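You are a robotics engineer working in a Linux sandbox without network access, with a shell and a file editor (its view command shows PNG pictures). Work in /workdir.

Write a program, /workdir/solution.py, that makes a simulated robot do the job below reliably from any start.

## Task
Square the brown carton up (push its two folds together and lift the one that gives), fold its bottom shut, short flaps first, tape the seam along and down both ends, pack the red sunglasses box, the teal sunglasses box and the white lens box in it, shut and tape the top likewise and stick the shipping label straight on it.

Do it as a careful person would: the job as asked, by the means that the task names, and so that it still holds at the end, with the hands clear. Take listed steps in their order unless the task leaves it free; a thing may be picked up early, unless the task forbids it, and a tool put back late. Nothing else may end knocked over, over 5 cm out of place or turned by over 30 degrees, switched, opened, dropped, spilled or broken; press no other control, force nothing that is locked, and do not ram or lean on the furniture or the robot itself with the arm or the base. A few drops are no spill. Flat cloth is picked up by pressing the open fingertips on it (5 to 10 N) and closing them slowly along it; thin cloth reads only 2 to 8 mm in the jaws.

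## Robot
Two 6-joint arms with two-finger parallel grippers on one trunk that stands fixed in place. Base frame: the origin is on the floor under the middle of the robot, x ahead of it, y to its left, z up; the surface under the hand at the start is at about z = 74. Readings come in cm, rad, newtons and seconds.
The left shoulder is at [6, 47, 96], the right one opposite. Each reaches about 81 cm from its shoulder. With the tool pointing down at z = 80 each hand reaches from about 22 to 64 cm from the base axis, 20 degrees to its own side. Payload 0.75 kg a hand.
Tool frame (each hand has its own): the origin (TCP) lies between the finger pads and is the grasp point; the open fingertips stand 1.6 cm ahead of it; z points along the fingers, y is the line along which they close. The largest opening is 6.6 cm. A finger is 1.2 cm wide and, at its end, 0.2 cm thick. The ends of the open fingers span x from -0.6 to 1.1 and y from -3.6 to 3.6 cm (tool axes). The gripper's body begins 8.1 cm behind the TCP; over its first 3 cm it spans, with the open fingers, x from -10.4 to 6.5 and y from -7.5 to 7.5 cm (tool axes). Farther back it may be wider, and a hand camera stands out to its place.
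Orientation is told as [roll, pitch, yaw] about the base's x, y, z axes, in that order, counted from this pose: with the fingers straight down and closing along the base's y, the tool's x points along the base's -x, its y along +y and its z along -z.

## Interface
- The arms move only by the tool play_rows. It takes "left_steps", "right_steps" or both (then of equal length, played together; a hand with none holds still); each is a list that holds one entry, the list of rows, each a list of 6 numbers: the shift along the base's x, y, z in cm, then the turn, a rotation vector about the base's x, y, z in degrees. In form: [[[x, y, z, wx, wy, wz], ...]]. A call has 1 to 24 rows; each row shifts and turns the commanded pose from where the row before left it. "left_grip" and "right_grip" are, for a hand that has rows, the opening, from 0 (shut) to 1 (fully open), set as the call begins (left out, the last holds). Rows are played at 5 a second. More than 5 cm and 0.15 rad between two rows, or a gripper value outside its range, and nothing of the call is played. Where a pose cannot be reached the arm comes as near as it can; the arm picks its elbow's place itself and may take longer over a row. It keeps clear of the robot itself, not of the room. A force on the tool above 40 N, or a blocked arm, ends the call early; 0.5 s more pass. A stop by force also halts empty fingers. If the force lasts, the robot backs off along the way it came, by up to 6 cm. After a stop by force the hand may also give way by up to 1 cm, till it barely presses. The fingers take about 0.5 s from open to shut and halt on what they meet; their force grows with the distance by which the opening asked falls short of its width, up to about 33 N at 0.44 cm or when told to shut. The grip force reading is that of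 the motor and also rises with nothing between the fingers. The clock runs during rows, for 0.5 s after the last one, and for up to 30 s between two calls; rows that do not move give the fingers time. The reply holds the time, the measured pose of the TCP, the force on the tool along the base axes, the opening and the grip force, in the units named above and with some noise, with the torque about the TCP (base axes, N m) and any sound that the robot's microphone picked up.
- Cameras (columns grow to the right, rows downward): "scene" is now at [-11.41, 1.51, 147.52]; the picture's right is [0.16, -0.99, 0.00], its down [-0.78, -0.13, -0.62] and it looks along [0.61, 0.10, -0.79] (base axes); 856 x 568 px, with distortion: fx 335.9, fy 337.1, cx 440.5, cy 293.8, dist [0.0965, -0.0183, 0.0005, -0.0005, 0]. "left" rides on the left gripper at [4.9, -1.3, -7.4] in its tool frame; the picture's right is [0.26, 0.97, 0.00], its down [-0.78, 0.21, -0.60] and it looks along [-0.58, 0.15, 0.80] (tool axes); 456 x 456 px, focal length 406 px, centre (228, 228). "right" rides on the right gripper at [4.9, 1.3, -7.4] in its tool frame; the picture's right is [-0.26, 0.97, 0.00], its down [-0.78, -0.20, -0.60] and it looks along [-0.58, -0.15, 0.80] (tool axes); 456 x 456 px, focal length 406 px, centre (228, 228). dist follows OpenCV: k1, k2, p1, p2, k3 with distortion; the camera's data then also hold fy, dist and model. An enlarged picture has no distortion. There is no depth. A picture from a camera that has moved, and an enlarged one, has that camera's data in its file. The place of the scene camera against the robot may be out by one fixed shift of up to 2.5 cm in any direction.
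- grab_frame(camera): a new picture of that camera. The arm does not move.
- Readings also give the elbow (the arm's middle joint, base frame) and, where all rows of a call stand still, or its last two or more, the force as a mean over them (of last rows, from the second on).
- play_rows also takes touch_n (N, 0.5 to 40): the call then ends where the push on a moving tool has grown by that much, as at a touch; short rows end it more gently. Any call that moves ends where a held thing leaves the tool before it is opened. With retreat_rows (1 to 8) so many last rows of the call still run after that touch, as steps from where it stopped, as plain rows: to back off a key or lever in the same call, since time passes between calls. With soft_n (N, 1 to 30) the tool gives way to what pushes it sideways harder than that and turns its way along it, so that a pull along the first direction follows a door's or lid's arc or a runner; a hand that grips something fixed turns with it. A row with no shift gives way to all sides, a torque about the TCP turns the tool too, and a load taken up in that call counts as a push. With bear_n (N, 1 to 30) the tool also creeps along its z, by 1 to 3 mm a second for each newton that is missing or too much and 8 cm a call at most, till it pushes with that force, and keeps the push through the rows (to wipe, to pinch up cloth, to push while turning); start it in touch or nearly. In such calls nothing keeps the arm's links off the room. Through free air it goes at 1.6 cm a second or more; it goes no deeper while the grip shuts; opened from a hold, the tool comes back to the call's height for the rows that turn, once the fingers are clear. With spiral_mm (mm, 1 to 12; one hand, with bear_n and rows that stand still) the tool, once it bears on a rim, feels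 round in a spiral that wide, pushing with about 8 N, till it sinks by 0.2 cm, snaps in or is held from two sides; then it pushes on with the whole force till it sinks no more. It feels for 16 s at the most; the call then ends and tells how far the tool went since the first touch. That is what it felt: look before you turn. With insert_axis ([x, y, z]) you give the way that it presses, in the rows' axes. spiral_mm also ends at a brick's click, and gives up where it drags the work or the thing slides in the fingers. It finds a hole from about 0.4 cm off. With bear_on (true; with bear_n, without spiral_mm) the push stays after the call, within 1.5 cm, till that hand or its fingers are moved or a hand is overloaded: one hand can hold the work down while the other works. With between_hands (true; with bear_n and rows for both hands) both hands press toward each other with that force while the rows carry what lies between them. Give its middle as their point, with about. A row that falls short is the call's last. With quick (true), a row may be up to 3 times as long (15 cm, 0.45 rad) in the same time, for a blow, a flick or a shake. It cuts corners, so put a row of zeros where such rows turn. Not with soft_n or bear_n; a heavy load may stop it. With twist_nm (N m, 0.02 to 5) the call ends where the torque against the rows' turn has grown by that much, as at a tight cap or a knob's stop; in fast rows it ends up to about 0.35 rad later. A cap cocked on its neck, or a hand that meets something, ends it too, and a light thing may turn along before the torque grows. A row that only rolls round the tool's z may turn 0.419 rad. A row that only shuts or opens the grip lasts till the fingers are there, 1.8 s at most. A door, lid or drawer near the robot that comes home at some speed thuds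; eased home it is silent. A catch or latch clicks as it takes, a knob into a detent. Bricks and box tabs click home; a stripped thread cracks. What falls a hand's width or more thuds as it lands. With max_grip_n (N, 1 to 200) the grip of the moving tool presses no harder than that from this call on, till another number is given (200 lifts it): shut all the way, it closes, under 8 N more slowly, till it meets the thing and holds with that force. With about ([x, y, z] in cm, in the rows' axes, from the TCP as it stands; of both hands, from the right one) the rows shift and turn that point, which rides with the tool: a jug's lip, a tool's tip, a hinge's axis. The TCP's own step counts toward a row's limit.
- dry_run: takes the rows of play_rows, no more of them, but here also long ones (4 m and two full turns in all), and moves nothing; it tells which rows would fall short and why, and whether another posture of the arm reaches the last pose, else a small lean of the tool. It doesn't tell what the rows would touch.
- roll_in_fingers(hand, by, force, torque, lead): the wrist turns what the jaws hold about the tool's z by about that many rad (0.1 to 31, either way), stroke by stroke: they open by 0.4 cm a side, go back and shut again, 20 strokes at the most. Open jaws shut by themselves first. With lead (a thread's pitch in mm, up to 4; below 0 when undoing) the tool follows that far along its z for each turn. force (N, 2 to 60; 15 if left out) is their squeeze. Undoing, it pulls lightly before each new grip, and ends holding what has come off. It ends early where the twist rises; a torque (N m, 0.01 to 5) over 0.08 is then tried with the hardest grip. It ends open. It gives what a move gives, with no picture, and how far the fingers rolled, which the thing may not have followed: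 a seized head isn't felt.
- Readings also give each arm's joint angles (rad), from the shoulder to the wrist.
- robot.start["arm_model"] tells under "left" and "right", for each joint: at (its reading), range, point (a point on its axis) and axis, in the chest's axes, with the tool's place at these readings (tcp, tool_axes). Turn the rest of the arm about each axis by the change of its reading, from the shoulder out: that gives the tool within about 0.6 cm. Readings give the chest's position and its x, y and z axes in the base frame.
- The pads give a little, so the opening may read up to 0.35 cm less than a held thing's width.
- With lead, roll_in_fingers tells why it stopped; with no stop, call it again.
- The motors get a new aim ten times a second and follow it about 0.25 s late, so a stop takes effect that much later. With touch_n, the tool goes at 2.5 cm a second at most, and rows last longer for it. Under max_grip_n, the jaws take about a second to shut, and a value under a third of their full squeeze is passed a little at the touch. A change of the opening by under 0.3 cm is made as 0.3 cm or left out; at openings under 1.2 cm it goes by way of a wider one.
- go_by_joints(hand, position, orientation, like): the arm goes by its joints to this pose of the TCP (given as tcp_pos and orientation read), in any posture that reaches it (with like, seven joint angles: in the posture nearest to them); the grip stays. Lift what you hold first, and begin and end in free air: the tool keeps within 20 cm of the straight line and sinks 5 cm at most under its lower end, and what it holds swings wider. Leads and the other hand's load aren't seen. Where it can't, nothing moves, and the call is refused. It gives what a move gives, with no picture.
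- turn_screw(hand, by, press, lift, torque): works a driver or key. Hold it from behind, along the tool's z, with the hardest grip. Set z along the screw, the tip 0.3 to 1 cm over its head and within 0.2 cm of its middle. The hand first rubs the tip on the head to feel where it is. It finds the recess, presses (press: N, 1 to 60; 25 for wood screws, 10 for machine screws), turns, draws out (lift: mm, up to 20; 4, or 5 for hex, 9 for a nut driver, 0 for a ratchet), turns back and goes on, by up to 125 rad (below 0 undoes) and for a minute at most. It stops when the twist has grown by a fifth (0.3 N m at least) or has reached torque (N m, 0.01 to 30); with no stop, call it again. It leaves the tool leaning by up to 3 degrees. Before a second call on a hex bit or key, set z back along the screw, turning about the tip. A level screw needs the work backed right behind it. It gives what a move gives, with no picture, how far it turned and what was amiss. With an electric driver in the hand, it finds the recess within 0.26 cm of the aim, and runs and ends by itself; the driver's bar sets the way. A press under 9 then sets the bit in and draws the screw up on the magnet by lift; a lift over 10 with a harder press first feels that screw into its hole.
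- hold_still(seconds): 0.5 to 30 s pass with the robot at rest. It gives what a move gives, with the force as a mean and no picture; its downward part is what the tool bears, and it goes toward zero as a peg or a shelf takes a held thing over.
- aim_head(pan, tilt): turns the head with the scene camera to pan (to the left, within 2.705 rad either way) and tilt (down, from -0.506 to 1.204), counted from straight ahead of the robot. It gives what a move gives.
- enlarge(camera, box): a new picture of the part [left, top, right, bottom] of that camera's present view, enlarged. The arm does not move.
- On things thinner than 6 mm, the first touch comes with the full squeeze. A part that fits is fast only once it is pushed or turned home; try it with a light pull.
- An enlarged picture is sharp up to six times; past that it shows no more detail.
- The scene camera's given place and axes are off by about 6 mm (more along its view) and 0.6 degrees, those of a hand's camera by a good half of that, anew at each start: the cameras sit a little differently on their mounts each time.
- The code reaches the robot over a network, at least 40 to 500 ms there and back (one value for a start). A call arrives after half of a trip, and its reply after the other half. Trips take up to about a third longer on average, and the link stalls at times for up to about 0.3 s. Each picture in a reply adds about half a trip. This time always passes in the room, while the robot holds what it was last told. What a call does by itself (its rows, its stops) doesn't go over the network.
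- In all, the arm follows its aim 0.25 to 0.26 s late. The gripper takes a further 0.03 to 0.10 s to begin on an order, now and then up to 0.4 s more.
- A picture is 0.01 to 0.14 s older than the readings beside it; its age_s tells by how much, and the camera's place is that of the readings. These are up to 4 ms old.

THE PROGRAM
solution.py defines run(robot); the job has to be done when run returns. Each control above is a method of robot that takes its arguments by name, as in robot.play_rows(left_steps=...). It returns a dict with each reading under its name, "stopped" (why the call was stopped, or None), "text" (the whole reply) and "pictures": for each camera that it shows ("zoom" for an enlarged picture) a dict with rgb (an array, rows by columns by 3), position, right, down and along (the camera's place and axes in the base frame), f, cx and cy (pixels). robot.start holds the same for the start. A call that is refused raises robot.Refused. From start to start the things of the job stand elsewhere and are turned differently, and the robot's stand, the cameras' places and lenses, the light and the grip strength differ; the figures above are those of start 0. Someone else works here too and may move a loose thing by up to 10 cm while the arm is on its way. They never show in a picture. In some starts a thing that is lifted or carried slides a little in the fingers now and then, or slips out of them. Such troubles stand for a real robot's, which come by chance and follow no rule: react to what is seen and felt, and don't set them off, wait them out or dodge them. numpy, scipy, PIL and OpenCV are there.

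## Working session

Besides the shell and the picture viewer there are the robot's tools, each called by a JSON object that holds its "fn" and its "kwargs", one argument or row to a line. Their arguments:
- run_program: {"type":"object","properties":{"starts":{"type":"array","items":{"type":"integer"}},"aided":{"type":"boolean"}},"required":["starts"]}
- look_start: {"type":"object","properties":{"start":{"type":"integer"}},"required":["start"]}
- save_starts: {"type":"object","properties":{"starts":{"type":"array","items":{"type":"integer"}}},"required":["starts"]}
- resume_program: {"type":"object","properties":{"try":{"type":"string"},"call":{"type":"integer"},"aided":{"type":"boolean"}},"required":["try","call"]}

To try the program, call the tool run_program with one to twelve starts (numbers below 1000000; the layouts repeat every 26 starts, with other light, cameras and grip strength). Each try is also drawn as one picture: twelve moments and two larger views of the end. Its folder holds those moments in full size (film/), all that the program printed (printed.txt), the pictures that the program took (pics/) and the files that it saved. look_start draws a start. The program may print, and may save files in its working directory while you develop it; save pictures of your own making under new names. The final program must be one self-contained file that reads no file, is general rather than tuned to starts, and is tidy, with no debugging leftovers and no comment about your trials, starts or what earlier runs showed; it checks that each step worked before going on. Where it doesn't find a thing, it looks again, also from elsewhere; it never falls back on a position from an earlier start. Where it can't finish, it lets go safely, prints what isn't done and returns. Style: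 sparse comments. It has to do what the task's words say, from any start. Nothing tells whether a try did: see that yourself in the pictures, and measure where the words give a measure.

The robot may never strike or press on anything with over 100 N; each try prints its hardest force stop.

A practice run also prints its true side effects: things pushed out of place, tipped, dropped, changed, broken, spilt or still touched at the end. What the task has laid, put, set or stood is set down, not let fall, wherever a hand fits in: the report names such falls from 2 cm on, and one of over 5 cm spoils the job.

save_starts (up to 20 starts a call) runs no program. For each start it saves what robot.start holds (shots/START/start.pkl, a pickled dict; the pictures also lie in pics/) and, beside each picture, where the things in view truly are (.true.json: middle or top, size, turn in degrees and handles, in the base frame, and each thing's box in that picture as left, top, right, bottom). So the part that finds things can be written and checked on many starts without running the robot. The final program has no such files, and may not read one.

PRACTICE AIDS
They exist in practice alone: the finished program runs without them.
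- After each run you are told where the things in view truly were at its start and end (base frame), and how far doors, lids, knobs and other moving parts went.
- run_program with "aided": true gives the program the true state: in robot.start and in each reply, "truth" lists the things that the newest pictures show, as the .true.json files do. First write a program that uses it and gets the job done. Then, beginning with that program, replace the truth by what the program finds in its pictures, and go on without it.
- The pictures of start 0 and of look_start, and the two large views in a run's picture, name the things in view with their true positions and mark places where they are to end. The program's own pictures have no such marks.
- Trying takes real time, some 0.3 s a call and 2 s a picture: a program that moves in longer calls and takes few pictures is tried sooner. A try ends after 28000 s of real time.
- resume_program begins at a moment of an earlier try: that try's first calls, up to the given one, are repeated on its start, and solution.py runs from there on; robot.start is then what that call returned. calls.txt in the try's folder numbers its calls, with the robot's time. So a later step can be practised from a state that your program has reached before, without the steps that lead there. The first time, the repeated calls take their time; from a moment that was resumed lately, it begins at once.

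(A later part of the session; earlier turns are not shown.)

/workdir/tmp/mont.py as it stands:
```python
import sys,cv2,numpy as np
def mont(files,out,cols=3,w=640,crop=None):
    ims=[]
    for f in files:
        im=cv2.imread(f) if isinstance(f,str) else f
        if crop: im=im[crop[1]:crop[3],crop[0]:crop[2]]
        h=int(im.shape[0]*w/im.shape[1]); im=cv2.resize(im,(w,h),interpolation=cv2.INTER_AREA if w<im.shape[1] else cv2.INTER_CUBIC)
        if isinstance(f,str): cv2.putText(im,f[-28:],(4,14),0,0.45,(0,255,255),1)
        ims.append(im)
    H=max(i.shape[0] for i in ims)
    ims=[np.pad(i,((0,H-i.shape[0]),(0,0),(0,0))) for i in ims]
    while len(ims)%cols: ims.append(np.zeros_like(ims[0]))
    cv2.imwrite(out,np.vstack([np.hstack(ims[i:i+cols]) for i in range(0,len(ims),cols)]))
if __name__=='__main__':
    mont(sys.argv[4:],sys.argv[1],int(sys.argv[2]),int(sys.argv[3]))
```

{"fn": "run_program", "kwargs": {
  "starts": [1,2,3,5],
  "aided": true
}}

```text
start 1: the program ran to its end; ended at 200 s after 51 calls; force stops 0; side effects: none; picture: runs/063_start1/film.png
truly, at the start (base frame, cm): brown carton middle [34.7, -12.3, 74.2], turned -76.0 degrees; red sunglasses box middle [41.1, 8.3, 76.1], turned 13.0 degrees; brown carton inside top [30.4, -13.4, 82.8], turned -76.0 degrees; teal sunglasses box middle [43.6, 19.9, 76.1], turned 9.0 degrees; white lens box middle [59.5, 5.6, 76.0], turned -164.0 degrees; shipping label middle [58.3, 22.5, 81.5], turned -93.0 degrees; brown carton left wall middle [33.9, -8.9, 74.9], turned to 2.0 degrees (shut 90.0, open 0.0); brown carton left bottom flap middle [25.2, -11.1, 74.9], turned to 0.0 degrees (shut 90.0, open 0.0); brown carton front bottom flap middle [25.6, -14.6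, 74.2], turned to 0.0 degrees (shut 90.0, open 0.0); brown carton left top flap middle [42.6, -6.7, 74.9], turned to 0.0 degrees (shut 90.0, open 0.0); brown carton back wall middle [39.0, -28.7, 75.2], turned to 178.0 degrees (shut 90.0, open 0.0); brown carton back bottom flap middle [29.9, -31.1, 75.2], turned to 0.0 degrees (shut 90.0, open 0.0); brown carton front top flap middle [43.8, -10.0, 74.2], turned to 0.0 degrees (shut 90.0, open 0.0); brown carton back top flap middle [48.1, -26.4, 75.2], turned to 0.0 degrees (shut 90.0, open 0.0); label feeder middle [60.9, 22.4, 77.7], turned -93.0 degrees
truly, at the end (base frame, cm): brown carton middle [34.7, -12.3, 74.2], turned -76.0 degrees; red sunglasses box middle [41.1, 8.3, 76.1], turned 13.0 degrees; brown carton inside top [30.4, -13.4, 82.8], turned -76.0 degrees; teal sunglasses box middle [43.6, 19.9, 76.1], turned 9.0 degrees; white lens box middle [59.5, 5.6, 76.0], turned -164.0 degrees; shipping label middle [58.3, 22.5, 81.5], turned -93.0 degrees; red tape gun middle [47.2, -55.1, 76.9], turned 7.0 degrees; brown carton right bottom flap middle [31.1, -34.4, 74.5], turned to -0.0 degrees (shut 90.0, open 0.0); brown carton back wall middle [39.0, -28.7, 75.2], turned to 178.0 degrees (shut 90.0, open 0.0); brown carton back bottom flap middle [29.9, -31.1, 75.2], turned to 0.0 degrees (shut 90.0, open 0.0); brown carton back top flap middle [48.1, -26.4, 75.2], turned to 0.0 degrees (shut 90.0, open 0.0)
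truly, parts that move: brown carton left wall turns from 90 (shut) to 0 (open) degrees: 2 at the start, 2 to 2 on the way, 2 at the end; brown carton left bottom flap turns from 90 (shut) to 0 (open) degrees: 0 at the start, 0 to 0 on the way, 0 at the end; brown carton front bottom flap turns from 90 (shut) to 0 (open) degrees: 0 at the start, 0 to 0 on the way, 0 at the end; brown carton left top flap turns from 90 (shut) to 0 (open) degrees: 0 at the start, 0 to 0 on the way, 0 at the end; brown carton back wall turns from 90 (shut) to 0 (open) degrees: 178 at the start, 178 to 178 on the way, 178 at the end; brown carton back bottom flap turns from 90 (shut) to 0 (open) degrees: 0 at the start, 0 to 0 on the way, 0 at the end; brown carton front top flap turns from 90 (shut) to 0 (open) degrees: 0 at the start, 0 to 0 on the way, 0 at the end; brown carton back top flap turns from 90 (shut) to 0 (open) degrees: 0 at the start, 0 to 0 on the way, 0 at the end
taken [0. 1. 1.][-4.7 -1.6 -0.9] 25.0
0 [-2.  2.  1.][-4.4 -1.8 -0.9] 0 [-1.  1.  1.][-4.7 -1.6 -0.9] 4 [-1.  9.  1.][-4.8 -1.9  0.4] 4 [2. 9. 1.][-5.1 -1.6  0.4]    gun down {'leftwall': 2} [34.7, -12.3, 74.2] -76.0 0

start 2: the program crashed; ended at 20 s after 7 calls; force stops 1, the hardest at 42 N; side effects: parcel gun is still touched; picture: runs/063_start2/film.png
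truly, at the start (base frame, cm): red sunglasses box middle [45.2, 10.1, 76.1], turned 15.0 degrees; brown carton inside top [47.2, -18.4, 82.8], turned -101.0 degrees; teal sunglasses box middle [38.7, 22.8, 76.1], turned 147.0 degrees; white lens box middle [49.7, -1.1, 76.0], turned 169.0 degrees; shipping label middle [64.7, 10.0, 81.5], turned -74.0 degrees; brown carton back bottom flap middle [39.2, -34.2, 75.2], turned to 0.0 degrees (shut 90.0, open 0.0); brown carton back wall middle [48.4, -35.9, 75.2], turned to 178.0 degrees (shut 90.0, open 0.0); brown carton front bottom flap middle [42.4, -17.5, 74.2], turned to 0.0 degrees (shut 90.0, open 0.0); brown carton left bottom flap middle [43.4, -14.1, 74.9], turned to 0.0 degrees (shut 90.0, open 0.0); brown carton right bottom flap middle [38.9, -37.7, 74.5], turned to -0.0 degrees (shut 90.0, open 0.0); brown carton left wall middle [52.2, -15.8, 74.9], turned to 2.0 degrees (shut 90.0, open 0.0); brown carton back top flap middle [57.6, -37.7, 75.2], turned to 0.0 degrees (shut 90.0, open 0.0); brown carton front top flap middle [60.8, -21.0, 74.2], turned to 0.0 degrees (shut 90.0, open 0.0); brown carton left top flap middle [61.1, -17.5, 74.9], turned to 0.0 degrees (shut 90.0, open 0.0); red tape gun middle [47.7, -55.5, 76.9], turned 5.0 degrees; carton leaflet middle [79.6, -33.8, 87.3], turned -94.0 degrees
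truly, at the end (base frame, cm): red sunglasses box middle [45.2, 10.1, 76.1], turned 15.0 degrees; brown carton inside top [47.2, -18.4, 82.8], turned -101.0 degrees; teal sunglasses box middle [38.7, 22.8, 76.1], turned 147.0 degrees; white lens box middle [49.7, -1.1, 76.0], turned 169.0 degrees; shipping label middle [64.7, 10.0, 81.5], turned -74.0 degrees; red tape gun middle [49.2, -55.8, 76.9], turned 4.0 degrees; brown carton right bottom flap middle [38.9, -37.7, 74.5], turned to -0.0 degrees (shut 90.0, open 0.0); brown carton back wall middle [48.4, -35.9, 75.2], turned to 178.0 degrees (shut 90.0, open 0.0); brown carton back bottom flap middle [39.2, -34.2, 75.2], turned to 0.0 degrees (shut 90.0, open 0.0); brown carton back top flap middle [57.6, -37.7, 75.2], turned to 0.0 degrees (shut 90.0, open 0.0); brown carton front bottom flap middle [42.4, -17.5, 74.2], turned to 0.0 degrees (shut 90.0, open 0.0); brown carton front top flap middle [60.8, -21.0, 74.2], turned to 0.0 degrees (shut 90.0, open 0.0); carton leaflet middle [79.6, -33.8, 87.3], turned -94.0 degrees; brown carton left wall middle [52.2, -15.8, 74.9], turned to 2.0 degrees (shut 90.0, open 0.0)
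truly, parts that move: brown carton back bottom flap turns from 90 (shut) to 0 (open) degrees: 0 at the start, 0 to 0 on the way, 0 at the end; brown carton back wall turns from 90 (shut) to 0 (open) degrees: 178 at the start, 178 to 178 on the way, 178 at the end; brown carton front bottom flap turns from 90 (shut) to 0 (open) degrees: 0 at the start, 0 to 0 on the way, 0 at the end; brown carton left bottom flap turns from 90 (shut) to 0 (open) degrees: 0 at the start, 0 to 0 on the way, 0 at the end; brown carton right bottom flap turns from 90 (shut) to 0 (open) degrees: -0 at the start, -0 to -0 on the way, -0 at the end; brown carton left wall turns from 90 (shut) to 0 (open) degrees: 2 at the start, 2 to 2 on the way, 2 at the end; brown carton back top flap turns from 90 (shut) to 0 (open) degrees: 0 at the start, 0 to 0 on the way, 0 at the end; brown carton front top flap turns from 90 (shut) to 0 (open) degrees: 0 at the start, 0 to 0 on the way, 0 at the end
Traceback (most recent call last):
  File "solution.py", line 1325, in run
    j.take_gun(); print("taken", slip(j), g.state["right_gripper_force"])
    ~~~~~~~~~~^^
  File "solution.py", line 1016, in take_gun
    rig.move({"right": at}, speed=5)
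    ~~~~~~~~^^^^^^^^^^^^^^^^^^^^^^^^
  File "solution.py", line 280, in move
    raise Trouble(self.state["stopped"] or "a pose is out of reach")
<run_path>.Trouble: stopped in row 9 (right hand): the force on the tool passed its limit at 42 N (the readings are from after the stop); the commanded pose is now the measured one

start 3: the program ran to its end; ended at 228 s after 68 calls; force stops 0; side effects: none; picture: runs/063_start3/film.png
truly, at the start (base frame, cm): brown carton middle [36.1, -19.7, 74.2], turned -96.0 degrees; red sunglasses box middle [41.6, 1.4, 76.1], turned -11.0 degrees; brown carton inside top [31.7, -19.2, 82.8], turned -96.0 degrees; teal sunglasses box middle [32.8, 22.2, 76.1], turned 84.0 degrees; white lens box middle [60.5, -5.2, 76.0], turned 81.0 degrees; shipping label middle [50.1, 18.3, 81.5], turned -101.0 degrees; brown carton left wall middle [36.5, -16.2, 74.9], turned to 2.0 degrees (shut 90.0, open 0.0); brown carton left top flap middle [45.4, -17.2, 74.9], turned to 0.0 degrees (shut 90.0, open 0.0); brown carton left bottom flap middle [27.6, -15.2, 74.9], turned to 0.0 degrees (shut 90.0, open 0.0); brown carton front top flap middle [45.4, -20.7, 74.2], turned to 0.0 degrees (shut 90.0, open 0.0); brown carton front bottom flap middle [26.8, -18.6, 74.2], turned to 0.0 degrees (shut 90.0, open 0.0); brown carton back wall middle [34.2, -36.6, 75.2], turned to 178.0 degrees (shut 90.0, open 0.0); brown carton back top flap middle [43.6, -37.6, 75.2], turned to 0.0 degrees (shut 90.0, open 0.0); brown carton back bottom flap middle [24.9, -35.5, 75.2], turned to 0.0 degrees (shut 90.0, open 0.0); label feeder middle [52.7, 17.8, 77.7], turned -101.0 degrees; carton leaflet middle [76.3, -23.7, 87.3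], turned -88.0 degrees
truly, at the end (base frame, cm): brown carton middle [36.1, -19.7, 74.2], turned -96.0 degrees; red sunglasses box middle [41.6, 1.4, 76.1], turned -11.0 degrees; brown carton inside top [31.7, -19.2, 82.8], turned -96.0 degrees; teal sunglasses box middle [32.8, 22.2, 76.1], turned 84.0 degrees; white lens box middle [60.5, -5.2, 76.0], turned 81.0 degrees; shipping label middle [50.1, 18.3, 81.5], turned -101.0 degrees; red tape gun middle [49.7, -56.4, 76.9], turned -12.0 degrees; brown carton right top flap middle [42.8, -41.0, 74.5], turned to -0.0 degrees (shut 90.0, open 0.0); brown carton back top flap middle [43.6, -37.6, 75.2], turned to 0.0 degrees (shut 90.0, open 0.0); brown carton right wall middle [33.8, -40.1, 74.5], turned to 2.0 degrees (shut 90.0, open 0.0); brown carton back wall middle [34.2, -36.6, 75.2], turned to 178.0 degrees (shut 90.0, open 0.0); brown carton back bottom flap middle [24.9, -35.5, 75.2], turned to 0.0 degrees (shut 90.0, open 0.0); brown carton front top flap middle [45.4, -20.7, 74.2], turned to 0.0 degrees (shut 90.0, open 0.0); brown carton left top flap middle [45.4, -17.2, 74.9], turned to 0.0 degrees (shut 90.0, open 0.0); brown carton left wall middle [36.5, -16.2, 74.9], turned to 2.0 degrees (shut 90.0, open 0.0); brown carton front bottom flap middle [26.8, -18.6, 74.2], turned to 0.0 degrees (shut 90.0, open 0.0)
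truly, parts that move: brown carton left wall turns from 90 (shut) to 0 (open) degrees: 2 at the start, 2 to 2 on the way, 2 at the end; brown carton left top flap turns from 90 (shut) to 0 (open) degrees: 0 at the start, 0 to 0 on the way, 0 at the end; brown carton left bottom flap turns from 90 (shut) to 0 (open) degrees: 0 at the start, 0 to 0 on the way, 0 at the end; brown carton front top flap turns from 90 (shut) to 0 (open) degrees: 0 at the start, 0 to 0 on the way, 0 at the end; brown carton front bottom flap turns from 90 (shut) to 0 (open) degrees: 0 at the start, 0 to 0 on the way, 0 at the end; brown carton back wall turns from 90 (shut) to 0 (open) degrees: 178 at the start, 178 to 178 on the way, 178 at the end; brown carton back top flap turns from 90 (shut) to 0 (open) degrees: 0 at the start, 0 to 0 on the way, 0 at the end; brown carton back bottom flap turns from 90 (shut) to 0 (open) degrees: 0 at the start, 0 to 0 on the way, 0 at the end
taken [ 2. -2. -2.][-5.1 -1.4 -1.5] 22.0
0 [-2.  3. -2.][-4.6 -1.9 -0.7] 0 [ 1.  4. -1.][-4.8 -1.8 -0.4] 4 [ 0.  6. -2.][-4.9 -1.9 -0.1] 4 [ 2.  8. -1.][-5.1 -1.7  0.2]    gun down {'leftwall': 2} [36.1, -19.7, 74.2] -96.0 0

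start 5: the program ran to its end; ended at 208 s after 50 calls; force stops 0; side effects: none; picture: runs/063_start5/film.png
truly, at the start (base frame, cm): brown carton middle [49.9, -6.0, 74.2], turned -90.0 degrees; red sunglasses box middle [38.6, 12.4, 76.1], turned -156.0 degrees; brown carton inside top [45.4, -6.0, 82.8], turned -90.0 degrees; teal sunglasses box middle [40.8, 28.2, 76.1], turned 39.0 degrees; white lens box middle [66.0, 11.1, 76.0], turned -141.0 degrees; shipping label middle [65.9, 24.0, 81.5], turned -90.0 degrees; brown carton left bottom flap middle [40.9, -2.5, 74.9], turned to 0.0 degrees (shut 90.0, open 0.0); brown carton front bottom flap middle [40.5, -6.0, 74.2], turned to 0.0 degrees (shut 90.0, open 0.0); brown carton left wall middle [49.9, -2.5, 74.9], turned to 2.0 degrees (shut 90.0, open 0.0); brown carton back bottom flap middle [40.5, -23.0, 75.2], turned to 0.0 degrees (shut 90.0, open 0.0); brown carton right bottom flap middle [40.9, -26.5, 74.5], turned to -0.0 degrees (shut 90.0, open 0.0); label feeder middle [68.5, 24.0, 77.7], turned -90.0 degrees; brown carton back wall middle [49.9, -23.0, 75.2], turned to 178.0 degrees (shut 90.0, open 0.0); brown carton left top flap middle [58.9, -2.5, 74.9], turned to 0.0 degrees (shut 90.0, open 0.0); brown carton front top flap middle [59.3, -6.0, 74.2], turned to 0.0 degrees (shut 90.0, open 0.0); brown carton back top flap middle [59.3, -23.0, 75.2], turned to 0.0 degrees (shut 90.0, open 0.0)
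truly, at the end (base frame, cm): red sunglasses box middle [38.6, 12.4, 76.1], turned -156.0 degrees; brown carton inside top [45.4, -6.0, 82.8], turned -90.0 degrees; teal sunglasses box middle [40.8, 28.2, 76.1], turned 39.0 degrees; white lens box middle [66.0, 11.1, 76.0], turned -141.0 degrees; shipping label middle [65.9, 24.0, 81.5], turned -90.0 degrees; red tape gun middle [52.3, -46.1, 76.9], turned 10.0 degrees; brown carton right bottom flap middle [40.9, -26.5, 74.5], turned to -0.0 degrees (shut 90.0, open 0.0); brown carton back wall middle [49.9, -23.0, 75.2], turned to 178.0 degrees (shut 90.0, open 0.0); brown carton back bottom flap middle [40.5, -23.0, 75.2], turned to 0.0 degrees (shut 90.0, open 0.0); brown carton back top flap middle [59.3, -23.0, 75.2], turned to 0.0 degrees (shut 90.0, open 0.0)
truly, parts that move: brown carton left bottom flap turns from 90 (shut) to 0 (open) degrees: 0 at the start, 0 to 0 on the way, 0 at the end; brown carton front bottom flap turns from 90 (shut) to 0 (open) degrees: 0 at the start, 0 to 0 on the way, 0 at the end; brown carton left wall turns from 90 (shut) to 0 (open) degrees: 2 at the start, 2 to 2 on the way, 2 at the end; brown carton back bottom flap turns from 90 (shut) to 0 (open) degrees: 0 at the start, 0 to 0 on the way, 0 at the end; brown carton right bottom flap turns from 90 (shut) to 0 (open) degrees: -0 at the start, -0 to -0 on the way, -0 at the end; brown carton back wall turns from 90 (shut) to 0 (open) degrees: 178 at the start, 178 to 178 on the way, 178 at the end; brown carton left top flap turns from 90 (shut) to 0 (open) degrees: 0 at the start, 0 to 0 on the way, 0 at the end; brown carton front top flap turns from 90 (shut) to 0 (open) degrees: 0 at the start, 0 to 0 on the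 way, 0 at the end
taken [-0. -3. -0.][-5.3 -2.  -1.4] 33.0
0 [ 1. -3.  1.][-5.8 -1.5 -1.2] 0 [-2. -3. -0.][-5.3 -1.9 -1.5] 4 [-1. -3.  2.][-5.8 -1.5 -1.2] 4 [-2. -3. -0.][-5.3 -2.  -1.5]    gun down {'leftwall': 2} [49.9, -6.0, 74.2] -90.0 0
```

```bash
cd /workdir
cat runs/063_start2/log.txt | sed 's/  */ /g' | cut -c1-150; ls runs/063_start2/film | tail -2; python3 -c "
import cv2,glob
a=cv2.imread(sorted(glob.glob('runs/063_start2/film/*.png'))[-1]);print(a.shape);cv2.imwrite('tmp/m.png',a)"
```

```text
1 play_ L d[-1.1 44.8 1.1] tip[ 27.1 52. 106.9] F[2. 2. 1.] g6.6 
2 play_ R d[-17. -25.2 7.1] tip[ 27.4 -52. 106.8] F[ 3. -0. 1.] g6.6 
3 grab_ {'camera': 'scene'} 
4 play_ {'right_grip': 0.7} R d[0. 0. 0.] tip[ 27.4 -52. 106.7] F[ 3. -0. 1.] g4.6 
5 play_ R d[ 17.4 -4.2 -20.8] tip[ 45.4 -55.9 86.8] F[0. 0. 1.] g4.6 
6 play_ R d[-0.7 -1.4 -1.8] tip[ 44.7 -57.3 85. ] F[-0. 0. 0.] g4.6 
7 play_ R d[ 0. 0. -9.] tip[ 46.3 -57.9 79.3] F[-0. -0. 5.] g4.6 STOP stopped in row 9 (right hand): the force on the tool passed its limit at 42 N (t
10_20s.png
11_20s.png
(400, 640, 3)
```

```bash
cd /workdir && wc -l src/*.py dev/*.py && cat b.sh lg.sh sh.sh
```

```text
  390 src/10_core.py
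  152 src/20_things.py
  465 src/50_job.py
  129 src/60_tape.py
  139 src/base.py
   23 dev/gun.py
   13 dev/t1.py
   17 dev/t2.py
    8 dev/t3.py
   32 dev/t4.py
   22 dev/t5.py
    9 dev/t6.py
   24 dev/t7.py
  175 dev/truth.py
 1598 total
#!/bin/bash
# b.sh [-r run mark] files...
cd /workdir
if [ "$1" = "-r" ]; then f=$(ls -d runs/$2*|tail -1)/mark_$3.pkl; shift 3; fi
cat src/[0-9]*.py $@ > solution.py
if [ -n "$f" ]; then echo "STATE = '$(base64 -w0 $f)'" >> solution.py; python3 -c "import pickle;print('resume','$f'.split('/')[1],pickle.load(open('$f','rb'))['n'])"; fi
python3 -m py_compile solution.py
#!/bin/bash
# lg.sh from to [run]
cd /workdir; d=${3:+$(ls -d runs/$3*|tail -1)}; d=${d:-$(ls -d runs/*|tail -1)}
sed -n "$1,$2p" $d/log.txt | sed 's/  */ /g; s/\[ /[/g; s/\. / /g; s/\.\]/]/g; s/ \]/]/g; s/play_ //' | cut -c1-230
#!/bin/bash
# sh.sh pattern cols width [run]
cd /workdir; d=${4:+$(ls -d runs/$4*|tail -1)}; d=${d:-$(ls -d runs/*|tail -1)}
python3 tmp/mont.py tmp/m.png $2 $3 $(ls $d/pics/*.png | grep -v /000_ | grep -E "$1")
```

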